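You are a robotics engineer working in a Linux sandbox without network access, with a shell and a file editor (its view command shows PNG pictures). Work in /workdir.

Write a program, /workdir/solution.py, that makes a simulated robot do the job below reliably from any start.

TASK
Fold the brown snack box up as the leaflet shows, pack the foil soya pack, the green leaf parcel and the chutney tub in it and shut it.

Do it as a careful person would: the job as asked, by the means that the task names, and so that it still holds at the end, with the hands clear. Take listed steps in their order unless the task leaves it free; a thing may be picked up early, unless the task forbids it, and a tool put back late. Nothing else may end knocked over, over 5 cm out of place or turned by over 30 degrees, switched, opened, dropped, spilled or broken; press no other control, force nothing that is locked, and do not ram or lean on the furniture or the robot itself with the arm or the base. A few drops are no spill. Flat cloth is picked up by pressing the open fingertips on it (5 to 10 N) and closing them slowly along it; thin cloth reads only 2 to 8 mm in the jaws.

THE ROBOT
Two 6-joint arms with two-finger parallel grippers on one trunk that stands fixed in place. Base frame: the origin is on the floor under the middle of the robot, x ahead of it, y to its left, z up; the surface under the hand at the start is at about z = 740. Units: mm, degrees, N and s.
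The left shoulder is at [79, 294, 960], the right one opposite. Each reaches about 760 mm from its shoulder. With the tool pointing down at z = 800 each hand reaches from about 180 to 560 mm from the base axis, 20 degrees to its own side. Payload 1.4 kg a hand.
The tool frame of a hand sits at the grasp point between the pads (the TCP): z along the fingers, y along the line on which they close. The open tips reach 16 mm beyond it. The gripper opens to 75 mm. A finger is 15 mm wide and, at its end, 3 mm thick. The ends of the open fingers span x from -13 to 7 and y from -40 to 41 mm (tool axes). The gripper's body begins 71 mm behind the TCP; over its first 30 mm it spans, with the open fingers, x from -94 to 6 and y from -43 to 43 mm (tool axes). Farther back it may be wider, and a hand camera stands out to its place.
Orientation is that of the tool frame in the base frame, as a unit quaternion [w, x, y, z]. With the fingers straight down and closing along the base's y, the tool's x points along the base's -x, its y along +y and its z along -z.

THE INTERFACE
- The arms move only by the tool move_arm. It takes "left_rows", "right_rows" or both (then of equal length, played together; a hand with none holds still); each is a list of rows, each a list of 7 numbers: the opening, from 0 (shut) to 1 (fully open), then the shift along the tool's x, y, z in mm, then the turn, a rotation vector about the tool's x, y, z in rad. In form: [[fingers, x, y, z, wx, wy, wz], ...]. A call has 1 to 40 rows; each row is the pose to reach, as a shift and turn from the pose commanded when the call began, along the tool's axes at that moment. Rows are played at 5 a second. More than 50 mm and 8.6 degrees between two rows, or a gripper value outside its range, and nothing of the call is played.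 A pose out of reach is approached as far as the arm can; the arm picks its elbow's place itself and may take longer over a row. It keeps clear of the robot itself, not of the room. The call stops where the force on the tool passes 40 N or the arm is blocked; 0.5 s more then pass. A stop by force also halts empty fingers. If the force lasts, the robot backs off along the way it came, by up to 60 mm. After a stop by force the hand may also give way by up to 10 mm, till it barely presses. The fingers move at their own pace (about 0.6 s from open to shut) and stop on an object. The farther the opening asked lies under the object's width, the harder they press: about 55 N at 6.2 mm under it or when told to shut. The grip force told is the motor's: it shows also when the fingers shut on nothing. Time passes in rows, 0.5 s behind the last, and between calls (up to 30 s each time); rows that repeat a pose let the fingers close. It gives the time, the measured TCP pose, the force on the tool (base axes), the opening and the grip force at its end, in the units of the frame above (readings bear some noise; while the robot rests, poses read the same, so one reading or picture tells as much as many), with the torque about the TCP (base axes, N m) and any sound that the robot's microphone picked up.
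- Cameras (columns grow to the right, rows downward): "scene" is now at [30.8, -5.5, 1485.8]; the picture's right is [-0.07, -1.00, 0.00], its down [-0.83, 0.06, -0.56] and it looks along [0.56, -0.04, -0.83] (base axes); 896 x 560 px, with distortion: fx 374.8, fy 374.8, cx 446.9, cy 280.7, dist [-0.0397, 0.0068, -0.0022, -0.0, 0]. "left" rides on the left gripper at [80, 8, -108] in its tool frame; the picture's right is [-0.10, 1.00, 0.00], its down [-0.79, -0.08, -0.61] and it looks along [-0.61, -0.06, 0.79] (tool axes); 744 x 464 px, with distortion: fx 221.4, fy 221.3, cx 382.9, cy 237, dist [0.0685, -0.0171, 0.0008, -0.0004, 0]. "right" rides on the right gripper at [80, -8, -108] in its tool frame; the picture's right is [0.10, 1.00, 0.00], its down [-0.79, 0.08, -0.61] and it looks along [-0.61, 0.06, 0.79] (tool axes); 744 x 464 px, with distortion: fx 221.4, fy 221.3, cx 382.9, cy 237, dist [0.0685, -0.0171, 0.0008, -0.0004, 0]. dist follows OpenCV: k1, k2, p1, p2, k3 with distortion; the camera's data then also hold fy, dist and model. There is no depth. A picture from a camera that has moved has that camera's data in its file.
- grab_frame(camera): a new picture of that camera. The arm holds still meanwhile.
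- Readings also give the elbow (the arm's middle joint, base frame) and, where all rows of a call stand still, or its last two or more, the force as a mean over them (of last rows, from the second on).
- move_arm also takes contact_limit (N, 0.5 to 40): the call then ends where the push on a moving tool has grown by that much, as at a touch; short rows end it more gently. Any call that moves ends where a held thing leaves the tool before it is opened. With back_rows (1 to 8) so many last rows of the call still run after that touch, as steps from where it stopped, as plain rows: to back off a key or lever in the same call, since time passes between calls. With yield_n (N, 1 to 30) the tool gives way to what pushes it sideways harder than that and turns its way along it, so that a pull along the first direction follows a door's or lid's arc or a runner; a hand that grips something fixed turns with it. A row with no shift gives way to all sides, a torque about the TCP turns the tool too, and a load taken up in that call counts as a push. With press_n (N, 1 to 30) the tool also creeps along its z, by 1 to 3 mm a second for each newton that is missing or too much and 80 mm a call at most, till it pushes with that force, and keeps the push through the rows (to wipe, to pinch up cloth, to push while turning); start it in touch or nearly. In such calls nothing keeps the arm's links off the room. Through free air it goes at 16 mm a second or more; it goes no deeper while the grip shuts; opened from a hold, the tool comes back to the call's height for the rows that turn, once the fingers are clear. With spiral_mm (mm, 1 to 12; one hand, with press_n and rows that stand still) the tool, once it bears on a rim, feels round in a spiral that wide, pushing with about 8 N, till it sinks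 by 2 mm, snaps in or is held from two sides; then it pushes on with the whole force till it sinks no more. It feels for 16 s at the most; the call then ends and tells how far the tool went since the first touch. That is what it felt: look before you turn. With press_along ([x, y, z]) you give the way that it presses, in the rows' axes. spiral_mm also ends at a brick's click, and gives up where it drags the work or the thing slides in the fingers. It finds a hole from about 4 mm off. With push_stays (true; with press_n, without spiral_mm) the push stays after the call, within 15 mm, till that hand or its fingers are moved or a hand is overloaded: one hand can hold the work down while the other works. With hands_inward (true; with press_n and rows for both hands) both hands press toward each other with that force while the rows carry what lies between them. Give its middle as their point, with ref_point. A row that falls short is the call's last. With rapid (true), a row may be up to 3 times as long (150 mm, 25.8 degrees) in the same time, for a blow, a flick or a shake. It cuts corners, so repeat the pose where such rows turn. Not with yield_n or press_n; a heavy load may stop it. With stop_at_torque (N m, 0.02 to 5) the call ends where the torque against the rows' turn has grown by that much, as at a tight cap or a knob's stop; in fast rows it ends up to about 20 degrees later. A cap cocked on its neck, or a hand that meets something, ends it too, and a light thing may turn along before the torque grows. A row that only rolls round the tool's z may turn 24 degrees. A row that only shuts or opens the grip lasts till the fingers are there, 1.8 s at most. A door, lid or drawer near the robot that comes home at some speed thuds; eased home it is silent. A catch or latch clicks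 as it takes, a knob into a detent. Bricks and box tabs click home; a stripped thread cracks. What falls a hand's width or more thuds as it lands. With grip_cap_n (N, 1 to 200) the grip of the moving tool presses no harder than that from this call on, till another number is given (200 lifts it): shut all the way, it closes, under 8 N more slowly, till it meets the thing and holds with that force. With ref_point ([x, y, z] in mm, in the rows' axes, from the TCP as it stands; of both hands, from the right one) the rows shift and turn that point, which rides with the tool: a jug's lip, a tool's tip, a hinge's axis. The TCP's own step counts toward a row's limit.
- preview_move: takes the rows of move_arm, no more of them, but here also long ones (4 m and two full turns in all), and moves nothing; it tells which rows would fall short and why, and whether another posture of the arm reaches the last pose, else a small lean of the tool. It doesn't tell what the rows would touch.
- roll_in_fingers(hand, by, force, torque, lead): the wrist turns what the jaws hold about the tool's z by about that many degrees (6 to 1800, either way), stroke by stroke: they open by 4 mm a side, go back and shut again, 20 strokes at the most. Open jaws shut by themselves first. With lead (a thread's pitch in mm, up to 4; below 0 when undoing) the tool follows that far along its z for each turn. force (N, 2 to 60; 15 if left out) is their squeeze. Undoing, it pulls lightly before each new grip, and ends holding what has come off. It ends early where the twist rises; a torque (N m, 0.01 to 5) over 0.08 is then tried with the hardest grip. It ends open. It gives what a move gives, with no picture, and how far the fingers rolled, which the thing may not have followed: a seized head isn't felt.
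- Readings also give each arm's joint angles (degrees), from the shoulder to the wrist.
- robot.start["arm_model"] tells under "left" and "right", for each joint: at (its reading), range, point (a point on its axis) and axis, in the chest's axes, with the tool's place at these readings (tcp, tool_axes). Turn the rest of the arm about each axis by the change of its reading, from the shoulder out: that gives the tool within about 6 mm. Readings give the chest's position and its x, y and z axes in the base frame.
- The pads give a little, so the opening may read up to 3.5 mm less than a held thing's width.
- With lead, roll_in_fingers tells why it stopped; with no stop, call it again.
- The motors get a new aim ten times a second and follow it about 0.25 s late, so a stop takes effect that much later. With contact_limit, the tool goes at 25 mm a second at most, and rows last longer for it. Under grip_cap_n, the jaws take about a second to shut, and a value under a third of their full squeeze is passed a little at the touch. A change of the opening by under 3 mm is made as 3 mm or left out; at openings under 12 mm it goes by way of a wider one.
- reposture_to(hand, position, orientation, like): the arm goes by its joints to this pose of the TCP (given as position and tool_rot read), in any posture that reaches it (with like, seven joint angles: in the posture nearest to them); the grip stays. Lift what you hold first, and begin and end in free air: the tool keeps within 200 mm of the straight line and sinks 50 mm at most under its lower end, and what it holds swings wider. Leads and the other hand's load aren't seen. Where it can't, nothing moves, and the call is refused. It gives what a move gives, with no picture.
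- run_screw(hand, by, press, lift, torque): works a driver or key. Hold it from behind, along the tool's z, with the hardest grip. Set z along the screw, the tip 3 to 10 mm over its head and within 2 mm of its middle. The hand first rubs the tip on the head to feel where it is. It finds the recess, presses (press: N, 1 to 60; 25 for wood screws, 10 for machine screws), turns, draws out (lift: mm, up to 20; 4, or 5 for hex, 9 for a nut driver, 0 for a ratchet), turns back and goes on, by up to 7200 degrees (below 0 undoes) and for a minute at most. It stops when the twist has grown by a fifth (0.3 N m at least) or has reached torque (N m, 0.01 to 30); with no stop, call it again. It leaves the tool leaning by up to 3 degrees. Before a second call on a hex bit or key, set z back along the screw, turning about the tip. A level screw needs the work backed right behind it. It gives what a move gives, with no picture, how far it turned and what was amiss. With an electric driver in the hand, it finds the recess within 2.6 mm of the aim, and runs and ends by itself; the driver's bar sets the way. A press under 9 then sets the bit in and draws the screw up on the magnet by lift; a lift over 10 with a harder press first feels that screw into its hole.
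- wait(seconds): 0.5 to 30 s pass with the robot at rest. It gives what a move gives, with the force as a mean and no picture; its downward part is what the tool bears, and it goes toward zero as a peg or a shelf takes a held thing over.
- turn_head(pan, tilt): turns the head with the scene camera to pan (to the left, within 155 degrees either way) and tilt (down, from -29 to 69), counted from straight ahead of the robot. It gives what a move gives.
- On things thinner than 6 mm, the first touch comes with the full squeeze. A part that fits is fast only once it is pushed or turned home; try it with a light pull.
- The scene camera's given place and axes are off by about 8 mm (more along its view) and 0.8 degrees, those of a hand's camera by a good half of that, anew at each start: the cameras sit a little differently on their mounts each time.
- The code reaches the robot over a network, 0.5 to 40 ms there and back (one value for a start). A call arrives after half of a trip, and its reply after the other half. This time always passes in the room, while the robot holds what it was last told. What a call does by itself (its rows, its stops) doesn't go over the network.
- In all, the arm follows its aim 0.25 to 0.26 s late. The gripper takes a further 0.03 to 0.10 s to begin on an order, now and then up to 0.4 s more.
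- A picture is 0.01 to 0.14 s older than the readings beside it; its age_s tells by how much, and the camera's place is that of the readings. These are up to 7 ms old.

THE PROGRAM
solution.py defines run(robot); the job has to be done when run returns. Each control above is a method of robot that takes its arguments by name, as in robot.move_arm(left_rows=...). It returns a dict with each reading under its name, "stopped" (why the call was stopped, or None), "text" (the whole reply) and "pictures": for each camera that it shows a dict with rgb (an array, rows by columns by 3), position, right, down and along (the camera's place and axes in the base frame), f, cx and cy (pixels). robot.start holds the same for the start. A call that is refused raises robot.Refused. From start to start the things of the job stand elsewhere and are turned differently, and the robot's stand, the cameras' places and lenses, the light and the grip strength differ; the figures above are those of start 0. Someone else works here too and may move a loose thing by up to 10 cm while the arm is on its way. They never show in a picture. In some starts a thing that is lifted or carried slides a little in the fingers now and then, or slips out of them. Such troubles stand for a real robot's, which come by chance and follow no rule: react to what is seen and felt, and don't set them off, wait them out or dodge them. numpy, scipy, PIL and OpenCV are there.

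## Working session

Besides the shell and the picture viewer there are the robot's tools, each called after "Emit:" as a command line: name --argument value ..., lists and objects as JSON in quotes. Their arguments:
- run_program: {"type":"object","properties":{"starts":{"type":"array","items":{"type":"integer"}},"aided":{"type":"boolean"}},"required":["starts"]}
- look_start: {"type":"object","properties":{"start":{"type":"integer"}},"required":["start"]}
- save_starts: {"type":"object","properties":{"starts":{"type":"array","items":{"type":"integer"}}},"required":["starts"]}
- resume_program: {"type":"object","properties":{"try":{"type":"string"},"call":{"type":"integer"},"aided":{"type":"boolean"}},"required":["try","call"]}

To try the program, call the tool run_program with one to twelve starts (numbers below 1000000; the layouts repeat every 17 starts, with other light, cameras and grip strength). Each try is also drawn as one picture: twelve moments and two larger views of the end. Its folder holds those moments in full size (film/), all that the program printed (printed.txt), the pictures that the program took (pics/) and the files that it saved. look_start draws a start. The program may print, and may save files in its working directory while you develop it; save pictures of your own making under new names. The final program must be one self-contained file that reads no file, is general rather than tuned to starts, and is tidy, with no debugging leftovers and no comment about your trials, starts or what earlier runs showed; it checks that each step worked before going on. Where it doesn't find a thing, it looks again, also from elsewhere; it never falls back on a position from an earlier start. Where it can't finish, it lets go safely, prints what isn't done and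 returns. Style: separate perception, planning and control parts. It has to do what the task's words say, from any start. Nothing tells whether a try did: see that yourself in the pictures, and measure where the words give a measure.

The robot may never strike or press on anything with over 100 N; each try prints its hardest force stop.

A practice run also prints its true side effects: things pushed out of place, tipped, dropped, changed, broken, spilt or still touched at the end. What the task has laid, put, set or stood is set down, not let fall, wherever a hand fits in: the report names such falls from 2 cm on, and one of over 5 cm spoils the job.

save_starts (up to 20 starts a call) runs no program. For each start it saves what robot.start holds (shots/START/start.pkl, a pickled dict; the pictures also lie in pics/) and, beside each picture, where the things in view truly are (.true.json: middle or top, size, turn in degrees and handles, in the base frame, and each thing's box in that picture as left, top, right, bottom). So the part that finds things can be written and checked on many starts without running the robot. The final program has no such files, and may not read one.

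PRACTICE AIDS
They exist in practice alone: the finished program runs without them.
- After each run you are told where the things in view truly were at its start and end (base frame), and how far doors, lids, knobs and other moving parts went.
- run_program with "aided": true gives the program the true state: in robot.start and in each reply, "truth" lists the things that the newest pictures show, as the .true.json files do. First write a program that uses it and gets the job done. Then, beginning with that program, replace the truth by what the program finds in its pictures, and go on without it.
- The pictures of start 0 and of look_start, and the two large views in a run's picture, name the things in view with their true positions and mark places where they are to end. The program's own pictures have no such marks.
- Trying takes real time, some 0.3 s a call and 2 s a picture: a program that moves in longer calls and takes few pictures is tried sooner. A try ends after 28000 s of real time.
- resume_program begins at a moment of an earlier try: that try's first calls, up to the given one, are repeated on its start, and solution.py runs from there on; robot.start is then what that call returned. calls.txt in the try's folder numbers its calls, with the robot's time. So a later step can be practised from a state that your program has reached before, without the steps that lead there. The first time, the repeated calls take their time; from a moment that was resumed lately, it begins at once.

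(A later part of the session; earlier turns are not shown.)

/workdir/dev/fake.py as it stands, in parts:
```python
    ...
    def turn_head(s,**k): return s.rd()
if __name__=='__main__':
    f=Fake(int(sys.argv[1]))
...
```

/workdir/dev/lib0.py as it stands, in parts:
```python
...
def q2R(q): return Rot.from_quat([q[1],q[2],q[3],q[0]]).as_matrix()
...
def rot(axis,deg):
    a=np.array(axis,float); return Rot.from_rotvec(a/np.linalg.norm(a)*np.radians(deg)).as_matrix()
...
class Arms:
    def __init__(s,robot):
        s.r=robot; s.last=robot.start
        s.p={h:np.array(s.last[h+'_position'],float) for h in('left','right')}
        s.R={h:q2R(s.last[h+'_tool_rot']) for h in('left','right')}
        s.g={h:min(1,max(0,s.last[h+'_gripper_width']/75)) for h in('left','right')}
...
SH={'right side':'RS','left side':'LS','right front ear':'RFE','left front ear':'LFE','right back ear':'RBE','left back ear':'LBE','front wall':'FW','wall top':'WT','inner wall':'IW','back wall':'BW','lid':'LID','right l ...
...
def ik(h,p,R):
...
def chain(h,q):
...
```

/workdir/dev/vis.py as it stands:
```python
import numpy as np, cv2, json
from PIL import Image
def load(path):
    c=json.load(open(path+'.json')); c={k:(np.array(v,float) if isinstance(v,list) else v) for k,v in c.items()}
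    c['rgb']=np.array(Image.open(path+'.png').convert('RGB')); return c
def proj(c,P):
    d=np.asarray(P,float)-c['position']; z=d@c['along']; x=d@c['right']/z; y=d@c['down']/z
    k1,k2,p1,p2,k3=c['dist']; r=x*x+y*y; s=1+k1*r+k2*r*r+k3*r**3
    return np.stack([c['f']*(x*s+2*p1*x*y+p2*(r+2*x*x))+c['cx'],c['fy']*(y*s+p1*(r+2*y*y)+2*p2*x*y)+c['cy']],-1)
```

Emit:
run_program --starts '[13,1,7]' --aided true

```text
start 13: the program ran to its end; ended at 70 s after 46 calls; force stops 0; side effects: none; picture: runs/012_start13/film.png
truly, at the start (base frame, mm): brown snack box middle [336.0, -7.0, 741.0], turned 178.0 degrees; foil soya pack middle [253.0, 271.0, 750.0], turned -18.0 degrees; brown snack box inside top [336.0, -8.0, 743.0], turned 178.0 degrees; green leaf parcel middle [529.0, 103.0, 750.0], turned 127.0 degrees; chutney tub middle [552.0, -9.0, 750.0], turned -69.0 degrees; brown snack box back wall middle [332.0, -125.0, 741.0], turned to -0.0 degrees (shut 90.0, open 0.0); brown snack box right back ear middle [219.0, -120.0, 741.0], turned to 0.0 degrees (shut 90.0, open 0.0); brown snack box left back ear middle [445.0, -128.0, 741.0], turned to 0.0 degrees (shut 90.0, open 0.0); brown snack box right side middle [223.0, -3.0, 741.0], turned to 0.0 degrees (shut 90.0, open 0.0); brown snack box left side middle [449.0, -10.0, 741.0], turned to 0.0 degrees (shut 90.0, open 0.0); brown snack box lid middle [328.0, -238.0, 741.0], turned to 0.0 degrees (shut 90.0, open 0.0); brown snack box right lid wing middle [225.0, -238.0, 741.0], turned to 0.0 degrees (shut 90.0, open 0.0); brown snack box left lid wing middle [431.0, -245.0, 741.0], turned to 0.0 degrees (shut 90.0, open 0.0); brown snack box front wall middle [340.0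, 112.0, 741.0], turned to -0.0 degrees (shut 90.0, open 0.0); brown snack box inner wall middle [342.0, 171.0, 741.0], turned to -0.0 degrees (shut 90.0, open 0.0); brown snack box wall top middle [341.0, 141.0, 741.0], turned to -0.0 degrees (shut 90.0, open 0.0)
truly, at the end (base frame, mm): brown snack box middle [336.0, -7.0, 741.0], turned 178.0 degrees; foil soya pack middle [253.0, 271.0, 750.0], turned -18.0 degrees; brown snack box inside top [336.0, -8.0, 743.0], turned 178.0 degrees; green leaf parcel middle [529.0, 103.0, 750.0], turned 127.0 degrees; chutney tub middle [552.0, -9.0, 750.0], turned -69.0 degrees; brown snack box lid flap middle [324.0, -346.0, 741.0], turned to 0.0 degrees (shut 90.0, open 0.0); brown snack box right lid wing middle [225.0, -238.0, 741.0], turned to 0.0 degrees (shut 90.0, open 0.0); brown snack box lid middle [328.0, -238.0, 741.0], turned to 0.0 degrees (shut 90.0, open 0.0); brown snack box left lid wing middle [431.0, -245.0, 741.0], turned to 0.0 degrees (shut 90.0, open 0.0); brown snack box inner wall middle [342.0, 171.0, 741.0], turned to -0.0 degrees (shut 90.0, open 0.0); brown snack box right back ear middle [219.0, -120.0, 741.0], turned to 0.0 degrees (shut 90.0, open 0.0); brown snack box wall top middle [341.0, 141.0, 741.0], turned to -0.0 degrees (shut 90.0, open 0.0); brown snack box right front ear middle [227.0, 114.0, 741.0], turned to -0.0 degrees (shut 90.0, open 0.0); brown snack box back wall middle [332.0, -125.0, 741.0], turned to -0.0 degrees (shut 90.0, open 0.0); brown snack box front wall middle [340.0, 112.0, 741.0], turned to -0.0 degrees (shut 90.0, open 0.0); brown snack box left back ear middle [445.0, -128.0, 741.0], turned to 0.0 degrees (shut 90.0, open 0.0)
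truly, parts that move: brown snack box back wall turns from 90 (shut) to 0 (open) degrees: -0 at the start, -0 to -0 on the way, -0 at the end; brown snack box right back ear turns from 90 (shut) to 0 (open) degrees: 0 at the start, 0 to 0 on the way, 0 at the end; brown snack box left back ear turns from 90 (shut) to 0 (open) degrees: 0 at the start, 0 to 0 on the way, 0 at the end; brown snack box right side turns from 90 (shut) to 0 (open) degrees: 0 at the start, 0 to 0 on the way, 0 at the end; brown snack box left side turns from 90 (shut) to 0 (open) degrees: 0 at the start, 0 to 0 on the way, 0 at the end; brown snack box lid turns from 90 (shut) to 0 (open) degrees: 0 at the start, 0 to 0 on the way, 0 at the end; brown snack box right lid wing turns from 90 (shut) to 0 (open) degrees: 0 at the start, 0 to 0 on the way, 0 at the end; brown snack box left lid wing turns from 90 (shut) to 0 (open) degrees: 0 at the start, 0 to 0 on the way, 0 at the end

start 1: the program ran to its end; ended at 70 s after 46 calls; force stops 0; side effects: none; picture: runs/012_start1/film.png
truly, at the start (base frame, mm): brown snack box middle [335.0, -58.0, 741.0], turned 178.0 degrees; foil soya pack middle [301.0, 226.0, 750.0], turned 67.0 degrees; brown snack box inside top [334.0, -59.0, 743.0], turned 178.0 degrees; green leaf parcel middle [465.0, 278.0, 750.0], turned -94.0 degrees; chutney tub middle [539.0, 15.0, 750.0], turned -43.0 degrees; brown snack box right side middle [221.0, -53.0, 741.0], turned to 0.0 degrees (shut 90.0, open 0.0); brown snack box right front ear middle [227.0, 65.0, 741.0], turned to -0.0 degrees (shut 90.0, open 0.0); brown snack box front wall middle [339.0, 61.0, 741.0], turned to -0.0 degrees (shut 90.0, open 0.0);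 brown snack box right back ear middle [217.0, -170.0, 741.0], turned to 0.0 degrees (shut 90.0, open 0.0); brown snack box wall top middle [341.0, 90.0, 741.0], turned to -0.0 degrees (shut 90.0, open 0.0); brown snack box back wall middle [330.0, -176.0, 741.0], turned to -0.0 degrees (shut 90.0, open 0.0); brown snack box inner wall middle [342.0, 120.0, 741.0], turned to -0.0 degrees (shut 90.0, open 0.0); brown snack box left side middle [448.0, -62.0, 741.0], turned to 0.0 degrees (shut 90.0, open 0.0); brown snack box left front ear middle [452.0, 55.0, 741.0], turned to -0.0 degrees (shut 90.0, open 0.0); brown snack box left back ear middle [443.0, -180.0, 741.0], turned to 0.0 degrees (shut 90.0, open 0.0); brown snack box right lid wing middle [222.0, -288.0, 741.0], turned to 0.0 degrees (shut 90.0, open 0.0)
truly, at the end (base frame, mm): brown snack box middle [335.0, -58.0, 741.0], turned 178.0 degrees; foil soya pack middle [301.0, 226.0, 750.0], turned 67.0 degrees; brown snack box inside top [334.0, -59.0, 743.0], turned 178.0 degrees; green leaf parcel middle [465.0, 278.0, 750.0], turned -94.0 degrees; chutney tub middle [539.0, 15.0, 750.0], turned -43.0 degrees; brown snack box lid flap middle [320.0, -397.0, 741.0], turned to 0.0 degrees (shut 90.0, open 0.0); brown snack box right lid wing middle [222.0, -288.0, 741.0], turned to 0.0 degrees (shut 90.0, open 0.0); brown snack box lid middle [325.0, -289.0, 741.0], turned to 0.0 degrees (shut 90.0, open 0.0); brown snack box left lid wing middle [427.0, -296.0, 741.0], turned to 0.0 degrees (shut 90.0, open 0.0); brown snack box right back ear middle [217.0, -170.0, 741.0], turned to 0.0 degrees (shut 90.0, open 0.0); brown snack box back wall middle [330.0, -176.0, 741.0], turned to -0.0 degrees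 (shut 90.0, open 0.0); brown snack box left back ear middle [443.0, -180.0, 741.0], turned to 0.0 degrees (shut 90.0, open 0.0); brown snack box inner wall middle [342.0, 120.0, 741.0], turned to -0.0 degrees (shut 90.0, open 0.0); brown snack box wall top middle [341.0, 90.0, 741.0], turned to -0.0 degrees (shut 90.0, open 0.0); brown snack box right front ear middle [227.0, 65.0, 741.0], turned to -0.0 degrees (shut 90.0, open 0.0); brown snack box right side middle [221.0, -53.0, 741.0], turned to 0.0 degrees (shut 90.0, open 0.0)
truly, parts that move: brown snack box right side turns from 90 (shut) to 0 (open) degrees: 0 at the start, 0 to 0 on the way, 0 at the end; brown snack box right front ear turns from 90 (shut) to 0 (open) degrees: -0 at the start, -0 to -0 on the way, -0 at the end; brown snack box front wall turns from 90 (shut) to 0 (open) degrees: -0 at the start, -0 to -0 on the way, -0 at the end; brown snack box right back ear turns from 90 (shut) to 0 (open) degrees: 0 at the start, 0 to 0 on the way, 0 at the end; brown snack box wall top turns from 90 (shut) to 0 (open) degrees: -0 at the start, -0 to -0 on the way, -0 at the end; brown snack box back wall turns from 90 (shut) to 0 (open) degrees: -0 at the start, -0 to -0 on the way, -0 at the end; brown snack box inner wall turns from 90 (shut) to 0 (open) degrees: -0 at the start, -0 to -0 on the way, -0 at the end; brown snack box left side turns from 90 (shut) to 0 (open) degrees: 0 at the start, 0 to 0 on the way, 0 at the end

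start 7: the program ran to its end; ended at 71 s after 46 calls; force stops 0; side effects: none; picture: runs/012_start7/film.png
truly, at the start (base frame, mm): brown snack box middle [342.0, -2.0, 741.0], turned -165.0 degrees; foil soya pack middle [311.0, 342.0, 750.0], turned -113.0 degrees; brown snack box inside top [343.0, -4.0, 743.0], turned -165.0 degrees; green leaf parcel middle [491.0, 335.0, 750.0], turned 63.0 degrees; chutney tub middle [460.0, 206.0, 750.0], turned -74.0 degrees; brown snack box right side middle [233.0, -32.0, 741.0], turned to 0.0 degrees (shut 90.0, open 0.0); brown snack box right front ear middle [203.0, 82.0, 741.0], turned to -0.0 degrees (shut 90.0, open 0.0); brown snack box front wall middle [311.0, 112.0, 741.0], turned to -0.0 degrees (shut 90.0, open 0.0); brown snack box wall top middle [304.0, 141.0, 741.0], turned to -0.0 degrees (shut 90.0, open 0.0); brown snack box right back ear middle [264.0, -145.0, 741.0], turned to 0.0 degrees (shut 90.0, open 0.0); brown snack box inner wall middle [296.0, 169.0, 741.0], turned to -0.0 degrees (shut 90.0, open 0.0); brown snack box back wall middle [373.0, -116.0, 741.0], turned to -0.0 degrees (shut 90.0, open 0.0); brown snack box left side middle [452.0, 27.0, 741.0], turned to 0.0 degrees (shut 90.0, open 0.0); brown snack box left front ear middle [421.0, 141.0, 741.0], turned to -0.0 degrees (shut 90.0, open 0.0); brown snack box left back ear middle [482.0, -86.0, 741.0], turned to 0.0 degrees (shut 90.0, open 0.0); brown snack box right lid wing middle [305.0, -256.0, 741.0], turned to 0.0 degrees (shut 90.0, open 0.0)
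truly, at the end (base frame, mm): brown snack box middle [342.0, -2.0, 741.0], turned -165.0 degrees; foil soya pack middle [311.0, 342.0, 750.0], turned -113.0 degrees; brown snack box inside top [343.0, -4.0, 743.0], turned -165.0 degrees; green leaf parcel middle [491.0, 335.0, 750.0], turned 63.0 degrees; chutney tub middle [460.0, 206.0, 750.0], turned -74.0 degrees; brown snack box right lid wing middle [305.0, -256.0, 741.0], turned to 0.0 degrees (shut 90.0, open 0.0); brown snack box lid flap middle [431.0, -330.0, 741.0], turned to 0.0 degrees (shut 90.0, open 0.0); brown snack box inner wall middle [296.0, 169.0, 741.0], turned to -0.0 degrees (shut 90.0, open 0.0); brown snack box lid middle [403.0, -225.0, 741.0], turned to 0.0 degrees (shut 90.0, open 0.0); brown snack box right back ear middle [264.0, -145.0, 741.0], turned to 0.0 degrees (shut 90.0, open 0.0); brown snack box wall top middle [304.0, 141.0, 741.0], turned to -0.0 degrees (shut 90.0, open 0.0); brown snack box front wall middle [311.0, 112.0, 741.0], turned to -0.0 degrees (shut 90.0, open 0.0); brown snack box left front ear middle [421.0, 141.0, 741.0], turned to -0.0 degrees (shut 90.0, open 0.0); brown snack box right front ear middle [203.0, 82.0, 741.0], turned to -0.0 degrees (shut 90.0, open 0.0); brown snack box back wall middle [373.0, -116.0, 741.0], turned to -0.0 degrees (shut 90.0, open 0.0); brown snack box left lid wing middle [503.0, -202.0, 741.0], turned to 0.0 degrees (shut 90.0, open 0.0)
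truly, parts that move: brown snack box right side turns from 90 (shut) to 0 (open) degrees: 0 at the start, 0 to 0 on the way, 0 at the end; brown snack box right front ear turns from 90 (shut) to 0 (open) degrees: -0 at the start, -0 to -0 on the way, -0 at the end; brown snack box front wall turns from 90 (shut) to 0 (open) degrees: -0 at the start, -0 to -0 on the way, -0 at the end; brown snack box wall top turns from 90 (shut) to 0 (open) degrees: -0 at the start, -0 to -0 on the way, -0 at the end; brown snack box right back ear turns from 90 (shut) to 0 (open) degrees: 0 at the start, 0 to 0 on the way, 0 at the end; brown snack box inner wall turns from 90 (shut) to 0 (open) degrees: -0 at the start, -0 to -0 on the way, -0 at the end; brown snack box back wall turns from 90 (shut) to 0 (open) degrees: -0 at the start, -0 to -0 on the way, -0 at the end; brown snack box left side turns from 90 (shut) to 0 (open) degrees: 0 at the start, 0 to 0 on the way, 0 at the end
```

```bash
ls /workdir/runs/*start7
```

```text
calls.txt
film
film.png
log.pkl
pics
printed.txt
shots.pkl
solution.py
```

```bash
cd /workdir/dev; cat > pnp.py <<'EOF'
from lib0 import *
from vis import *
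from scipy.ndimage import map_coordinates
from scipy.optimize import least_squares
half=[(0,202.5),(30,202.5),(33,205.5),(62,205.5),(65,202.5),(81,202.5),(84,151.5),(88,147.7),(128,147.7),(139,128),(139,-128),(128,-147.7),(90,-147.7),None,(123,-200),(123,-293),(82,-309),None,(77,-318),(65,-362),(0,-362)]
def outline(step=4):
    P=[];N=[];I=[]
    for i,(a,b) in enumerate(zip(half,half[1:])):
        if a is None or b is None: continue
        a,b=np.array(a,float),np.array(b,float);L=np.linalg.norm(b-a)
        if L<12: continue
        t=(b-a)/L
        for s in np.arange(3,L-2.9,step):
            for m in(1,-1): P.append((a+s*t)*[m,1]);N.append(np.array([-t[1],t[0]])*[m,1]);I.append(i)
    return np.array(P),np.array(N),np.array(I)
def truebox(truth):
    M={'RS':(-86.7,0),'LS':(86.7,0),'FW':(0,91.5),'WT':(0,144.5),'IW':(0,151.5),'BW':(0,-91.5),'LID':(0,-145),'FL':(0,-318)}
    a=[];b=[]
    for t in truth:
        k=SH.get(t['name'].replace('brown snack box ',''))
        if k in M: a.append(M[k]);b.append(t['pivot'][:2])
        if t['name']=='brown snack box': a.append((0,0));b.append(t['centre'][:2])
    a=np.array(a)@[1,1j];b=np.array(b)@[1,1j]
    r=np.sum((b-b.mean())*np.conj(a-a.mean()));r/=abs(r);o=b.mean()-r*a.mean()
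    return np.array([o.real,o.imag,740]),np.degrees(np.angle(r))
def moved(c,x):
    R=Rot.from_rotvec(np.radians(x[3:])).as_matrix(); d=dict(c); d['position']=c['position']+x[:3]
    for k in('right','down','along'): d[k]=R@c[k]
    return d
def fit(c,o,th,x0=None):
    P,N,I=outline(); Rb=rot(Z,th); P=o+np.c_[P,np.zeros(len(P))]@Rb.T; N=np.c_[N,np.zeros(len(P))]@Rb.T
    P[:,2]+=3*(np.sum((c['position']-P)*N,1)<0)
    im=cv2.GaussianBlur(c['rgb'].astype(np.float32),(0,0),0.7); f=(im[...,0]-im[...,1])/(im[...,0]+im[...,1]+20)
    x=np.zeros(6) if x0 is None else x0
    for rng in(30,20,10,6,5,5):
        d=moved(c,x); uv=proj(d,P); n=proj(d,P+N)-uv; t=proj(d,P+np.cross(Z,N))-uv; t/=np.linalg.norm(t,axis=1)[:,None]
        n-=t*np.sum(n*t,1)[:,None]; sc=np.linalg.norm(n,axis=1); n/=sc[:,None]
        s=np.arange(-rng,rng+.1,.5); Q=uv[:,None]+n[:,None]*s[None,:,None]
        F=map_coordinates(f,[Q[...,1],Q[...,0]],order=1,cval=0)
        a,b=F[:,:-12],F[:,12:]; sco=np.where((a>.05)&(b<-.05),(F[:,4:-8]-F[:,8:-4]),0); k=sco.argmax(1); i=np.arange(len(P))
        ok=(sco[i,k]>.05)&(((P-d['position'])@d['along'])/np.linalg.norm(P-d['position'],axis=1)>.45)
        W=np.clip((F[i[:,None],k[:,None]+np.arange(13)]-b[i,k][:,None])/(a[i,k]-b[i,k]+1e-9)[:,None],0,1)
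        e=s[k]+(W.sum(1)-.5)*.5; T=uv+n*e[:,None]
        res=lambda x:np.r_[np.sum((proj(moved(c,x),P[ok])-T[ok])*n[ok],1),x/[20,20,20,8,8,8]]
        x=least_squares(res,x,loss='cauchy',f_scale=rng/10).x
    r=res(x)[:-6]
    return x,r,-r/sc[ok],I[ok],T[ok]
if __name__=='__main__':
    out={};E={}
    for s in(13,1,7):
        S=pickle.load(open(f'../runs/012_start{s}/shots.pkl','rb')); o,th=truebox(sum([x['truth'] for x in S],[]))
        for x in S:
            c=x['pic']; d,r,e,I,T=fit(c,o,th); x['d']=d; h=x['cam']
            if h!='scene':
                for a,b in zip(I,e): E.setdefault(a,[]).append(b)
                p=np.array(x['r'][h+'_position']);R=q2R(x['r'][h+'_tool_rot']);D=Rot.from_rotvec(np.radians(d[3:])).as_matrix()
                te=c['position']+d[:3]+D@(p+16*R[:,2]-c['position'])-p-16*R[:,2]
                if s==13: print(s,h[0],len(r),f'{np.median(abs(r)):.2f}',d,'tip',te,'tool',R.T@te,R.T@d[3:])
            else: print(s,h,len(r),np.median(abs(r)),d)
        out[s]=S
    pickle.dump(out,open('cal.pkl','wb'))
    print({half[k]:round(float(np.median(v)),1) for k,v in sorted(E.items())})
EOF
python3 pnp.py
```

```text
13 scene 351 0.26743867387730713 [ 9.9  1.6  3.7 -0.5  0.2  0.5]
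13 l 184 0.19 [ 6.8  8.6 -0.4  0.7  2.1  0.9] tip [ 2.3 11.4 -3.4] tool [-2.3 11.4  3.3] [-0.7  2.1 -1. ]
13 l 151 0.21 [ 5.7  8.  -0.3  1.   2.   0.8] tip [ 1.4 11.2 -3.2] tool [-1.4 11.2  3. ] [-1.   2.  -0.8]
13 l 132 0.24 [ 5.6  8.  -2.3  1.3  1.3  1.4] tip [ 4.6 10.8 -4.2] tool [9.8 6.5 4.1] [ 1.1  1.5 -1.4]
13 l 145 0.44 [ 4.7  5.8 -1.9  1.9  1.4  1.7] tip [ 4.2 11.2 -5.7] tool [10.7  3.4  7. ] [ 1.   2.6 -0.8]
13 l 119 0.12 [ 9.3  3.1 -2.6  2.1  1.7  0.9] tip [ 6.9  6.9 -4.4] tool [5.4 9.1 1.8] [ 1.4  2.  -1.6]
13 l 141 0.11 [8.3 4.  0.7 0.3 3.  1.5] tip [ 0.2  5.9 -1.8] tool [-4.6  3.6  1.8] [-2.4  1.8 -1.5]
13 l 257 0.11 [ 4.   5.2 -0.   0.4  2.4  0. ] tip [ 0.5  5.8 -3.6] tool [ 1.8  6.6 -0.3] [ 0.3  2.  -1.4]
13 l 184 0.54 [ 2.9  0.3 -2.2  2.4  0.6  0.2] tip [ 2.1  4.6 -5.1] tool [ 5.8 -2.1  3.7] [ 2.   1.5 -0.4]
13 l 174 0.25 [ 4.2  3.9 -3.5  1.2  1.8  0.4] tip [ 1.4  6.3 -6.3] tool [ 7.3 -0.4  5.3] [ 1.8  1.3 -0.3]
13 l 179 0.18 [ 7.1  8.8 -1.2  0.8  2.1  0.9] tip [ 2.7 11.9 -4.1] tool [-2.6 11.8  4.2] [-0.8  2.1 -0.9]
13 r 190 0.20 [ 2.2 -1.1  0.5 -0.9  2.2 -2.3] tip [-2.4 -6.2 -2.6] tool [ 2.4 -6.2  2.6] [0.9 2.2 2.3]
13 r 155 0.22 [ 0.4 -3.7  0.3 -0.7  2.  -2.5] tip [-3.8 -8.6 -2.6] tool [ 3.8 -8.7  2.5] [0.7 2.  2.5]
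13 r 164 0.22 [ -1.5 -16.1  -2.2  -1.1   2.4  -2.3] tip [ -3.6 -18.7  -4. ] tool [19.   0.1  3.8] [-2.2  1.5  2.3]
13 r 154 0.20 [  3.  -17.6  -7.3  -1.    2.7  -1.5] tip [ -0.3 -21.1 -11.3] tool [21.5  1.3 10.3] [-2.4  2.   0.9]
13 r 123 0.07 [-5.6 -9.8  1.7 -2.1  1.1 -2.3] tip [ -4.7 -12.8  -0.6] tool [13.4  2.   2.2] [-0.8  1.4  2.9]
13 r 153 0.41 [ 9.4  1.1 -0.5  0.1  2.6 -2.2] tip [ 1.5 -0.7 -3. ] tool [-1.5  0.7  3. ] [1.9 1.8 2.2]
13 r 191 0.18 [-6.6 -1.7  1.5  0.7  3.1 -1.4] tip [-8.7 -2.4 -1.1] tool [ 9.   0.5 -0.5] [-1.3  1.4  2.9]
13 r 161 0.20 [  3.4 -23.8  -8.9  -1.7   2.5  -2.2] tip [  2.1 -24.8  -9. ] tool [21.7 15.1  2.2] [-2.5  0.2  2.8]
13 r 164 0.19 [ -0.5 -15.4  -9.   -0.5   3.3  -1.2] tip [ -4.5 -16.7 -11.1] tool [18.1  7.3  6.4] [-3.   0.8  1.5]
13 r 187 0.18 [ 2.  -0.9 -0.1 -1.   2.1 -2.3] tip [-2.5 -6.2 -3.2] tool [ 2.5 -6.2  3.2] [1.  2.2 2.3]
1 scene 304 0.2241124932739795 [-8.3  3.5  3.8 -0.2 -0.6 -0.1]
7 scene 155 0.20358130165665586 [  4.1  -1.7 -12.7  -0.1   0.3  -0.3]
{(0, 202.5): -0.0, (33, 205.5): -0.0, (65, 202.5): -0.0, (81, 202.5): -0.0, (88, 147.7): 0.1, (128, 147.7): -0.5, (139, 128): 0.0, (139, -128): -1.1, (128, -147.7): 0.1, (123, -200): 2.6, (123, -293): 0.6, (77, -318): -0.1, (65, -362): -0.4}
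```

```bash
cd /workdir/dev; cat > cal.py <<'EOF'
from pnp import *
D=pickle.load(open('cal.pkl','rb'))
def grav(h,q):
    p,R,P,A=chain(h,q)
    C=[((P[1]+P[2])/2,1.4,2),((P[2]+P[3])/2,1.0,3),((P[3]+P[4])/2,.47,4),(P[4],.4,5),(P[4]+70*R[:,2],.7,6)]
    t=np.zeros(6)
    for c,m,n in C: t[:n]+=np.cross(A[:n],(c-P[:n])/1000)@[0,0,-9.81*m]
    return t
for mode in(0,1):
  for s,S in D.items():
    for h in('left','right'):
        sh=[x for x in S if x['cam']==h]
        def res(x):
            out=[]
            for k in sh:
                c=k['pic'];p=np.array(k['r'][h+'_position']);R=q2R(k['r'][h+'_tool_rot']);q=ik(h,p,R)[0]
                g=grav(h,q)
                p2,R2=chain(h,q+x[:6]+mode*g*x[[12,12,12,13,13,13]])[:2]
                cp=p2+R2@(R.T@(c['position']-p)+x[6:9]); dR=R2@Rot.from_rotvec(np.radians(x[9:12])).as_matrix()@R.T
                out.append(np.r_[cp-c['position']-k['d'][:3],3*(np.degrees(Rot.from_matrix(dR).as_rotvec())-k['d'][3:])])
            return np.r_[np.ravel(out),x[:6]/4,x[6:9]/3,x[9:12]/.4,x[12:]/[1,5]]
        r=least_squares(res,np.zeros(14),loss='soft_l1');e=r.fun[:-14].reshape(-1,6)
        print(s,h[0],r.x[:6],r.x[6:9],r.x[9:12],np.round(r.x[12:],2).tolist(),'rms',np.sqrt((e**2).mean(0)))
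print(e)
EOF
python3 cal.py
```

```text
13 l [-1.   1.  -0.6  1.4 -0.4 -0.2] [-2.6  2.7 -0.8] [-0.   0.6 -0.1] [0.0, 0.0] rms [2.  2.2 1.  1.1 1.  1.4]
13 r [-1.9  0.8 -1.1  2.6 -1.   0.5] [5.3 4.5 3.9] [-0.2  0.  -0.1] [0.0, 0.0] rms [1.4 2.3 1.  1.2 1.6 1. ]
1 l [ 0.4 -0.2  0.5 -1.   0.2 -1.9] [ 1.5  0.7 -8.6] [-0.3  0.1 -0. ] [0.0, 0.0] rms [1.2 1.6 1.5 0.5 1.3 0.5]
1 r [-2.   0.6 -0.8  2.7 -1.7 -0.5] [-3.4 -0.7  6.5] [-0.4 -0.5  0. ] [0.0, 0.0] rms [2.8 1.8 2.7 1.1 1.6 1.4]
7 l [-1.1 -0.2  1.1 -0.2 -1.4  2.6] [ 2.7 -3.8  1.4] [ 0.3 -0.6  0.1] [0.0, 0.0] rms [1.7 4.3 1.5 1.6 1.7 1. ]
7 r [-0.1 -3.6  5.2 -5.1 -2.1  3. ] [ 6.8 -0.3 -4. ] [-0.1 -0.   0. ] [0.0, 0.0] rms [1.9 4.4 1.9 2.1 1.6 1.3]
13 l [-1.   0.9 -0.6  1.4 -0.4 -0.2] [-2.6  2.8 -0.7] [-0.   0.6 -0.1] [0.01, 0.1] rms [1.9 2.2 1.  1.1 1.1 1.4]
13 r [-1.9  1.4 -0.8  2.6 -1.   0.4] [5.4 4.5 4.3] [-0.2  0.  -0.1] [-0.06, 0.45] rms [1.4 2.2 1.  1.5 1.3 1. ]
1 l [ 0.4 -0.7  0.2 -0.9  0.2 -1.9] [ 1.5  0.9 -7.9] [-0.4  0.1 -0. ] [0.04, 0.68] rms [1.1 1.5 1.4 0.5 1.3 0.5]
1 r [-2.  -0.9 -1.4  2.8 -1.7 -0.4] [-3.5 -0.7  7.9] [-0.3 -0.6  0. ] [0.13, 1.02] rms [2.9 1.8 2.3 1.1 1.6 1.5]
7 l [-1.1 -1.9  0.3 -0.1 -1.4  2.7] [ 2.7 -3.4  2.3] [ 0.2 -0.7  0.1] [0.16, 0.76] rms [1.7 4.1 1.1 1.7 1.4 1. ]
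7 r [-0.1 -6.4  3.9 -5.  -2.2  3.1] [ 7.  -0.6 -2.7] [0. 0. 0.] [0.25, 0.95] rms [2.  4.6 1.6 1.7 1.  1.3]
[[-0.1 -1.  -1.2  0.6 -0.   0.4]
 [ 1.1  0.2 -0.2  0.4  0.2  1.4]
 [ 1.6  4.4  0.4 -0.7  0.1  0.3]
 [ 0.3 -2.2  0.3  1.5 -0.4 -0.1]
 [ 1.6  0.3  1.5 -0.3  0.6 -0.6]
 [ 4.7 12.7  4.5 -4.8  2.7 -3.4]
 [-2.8  3.8 -0.5 -0.8 -0.7  0.4]
 [-0.6  2.4 -0.3 -0.5  0.8  0.8]
 [-2.2 -1.5 -0.1  0.3 -0.5 -1.6]
 [-0.2 -1.  -0.7  1.   0.1  0.4]]
```

```bash
cd /workdir/dev; cat > maps.py <<'EOF'
from lib0 import *
from vis import *
ims=[];S=0.34
for s in range(17):
    c=load(f'../shots/{s}/pics/000_scene')
    x,y=np.meshgrid(np.arange(900,50,-1/S),np.arange(550,-750,-1/S),indexing='ij')
    m=proj(c,np.stack([x,y,x*0+741],-1)).astype(np.float32)
    im=cv2.remap(c['rgb'],m[...,0],m[...,1],cv2.INTER_LINEAR)
    for a in range(200,801,200):
        for b in range(-600,401,200): cv2.drawMarker(im,(int((550-b)*S),int((900-a)*S)),(255,255,0) if (a,b)==(400,0) else (0,0,255),cv2.MARKER_CROSS,7)
    cv2.putText(im,str(s),(3,20),0,.7,(255,0,0),2)
    ims.append(im)
    for cam in('scene','left','right'):
        for t in json.load(open(f'../shots/{s}/pics/000_{cam}.true.json'))['things']:
            if 'leafl' in t['name']: print(s,t)
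ims+=[ims[0]*0]*3
Image.fromarray(np.vstack([np.hstack(ims[i:i+4]) for i in range(0,20,4)])).save('../pics/a.png')
L=pickle.load(open('../runs/010_start4/log.pkl','rb'))
for x in pickle.load(open('cal.pkl','rb'))[13]:
    for t in x['truth']:
        if 'leafl' in t['name']: print(t);break
EOF
python3 maps.py | sort -u
```

```text
(no output)
```

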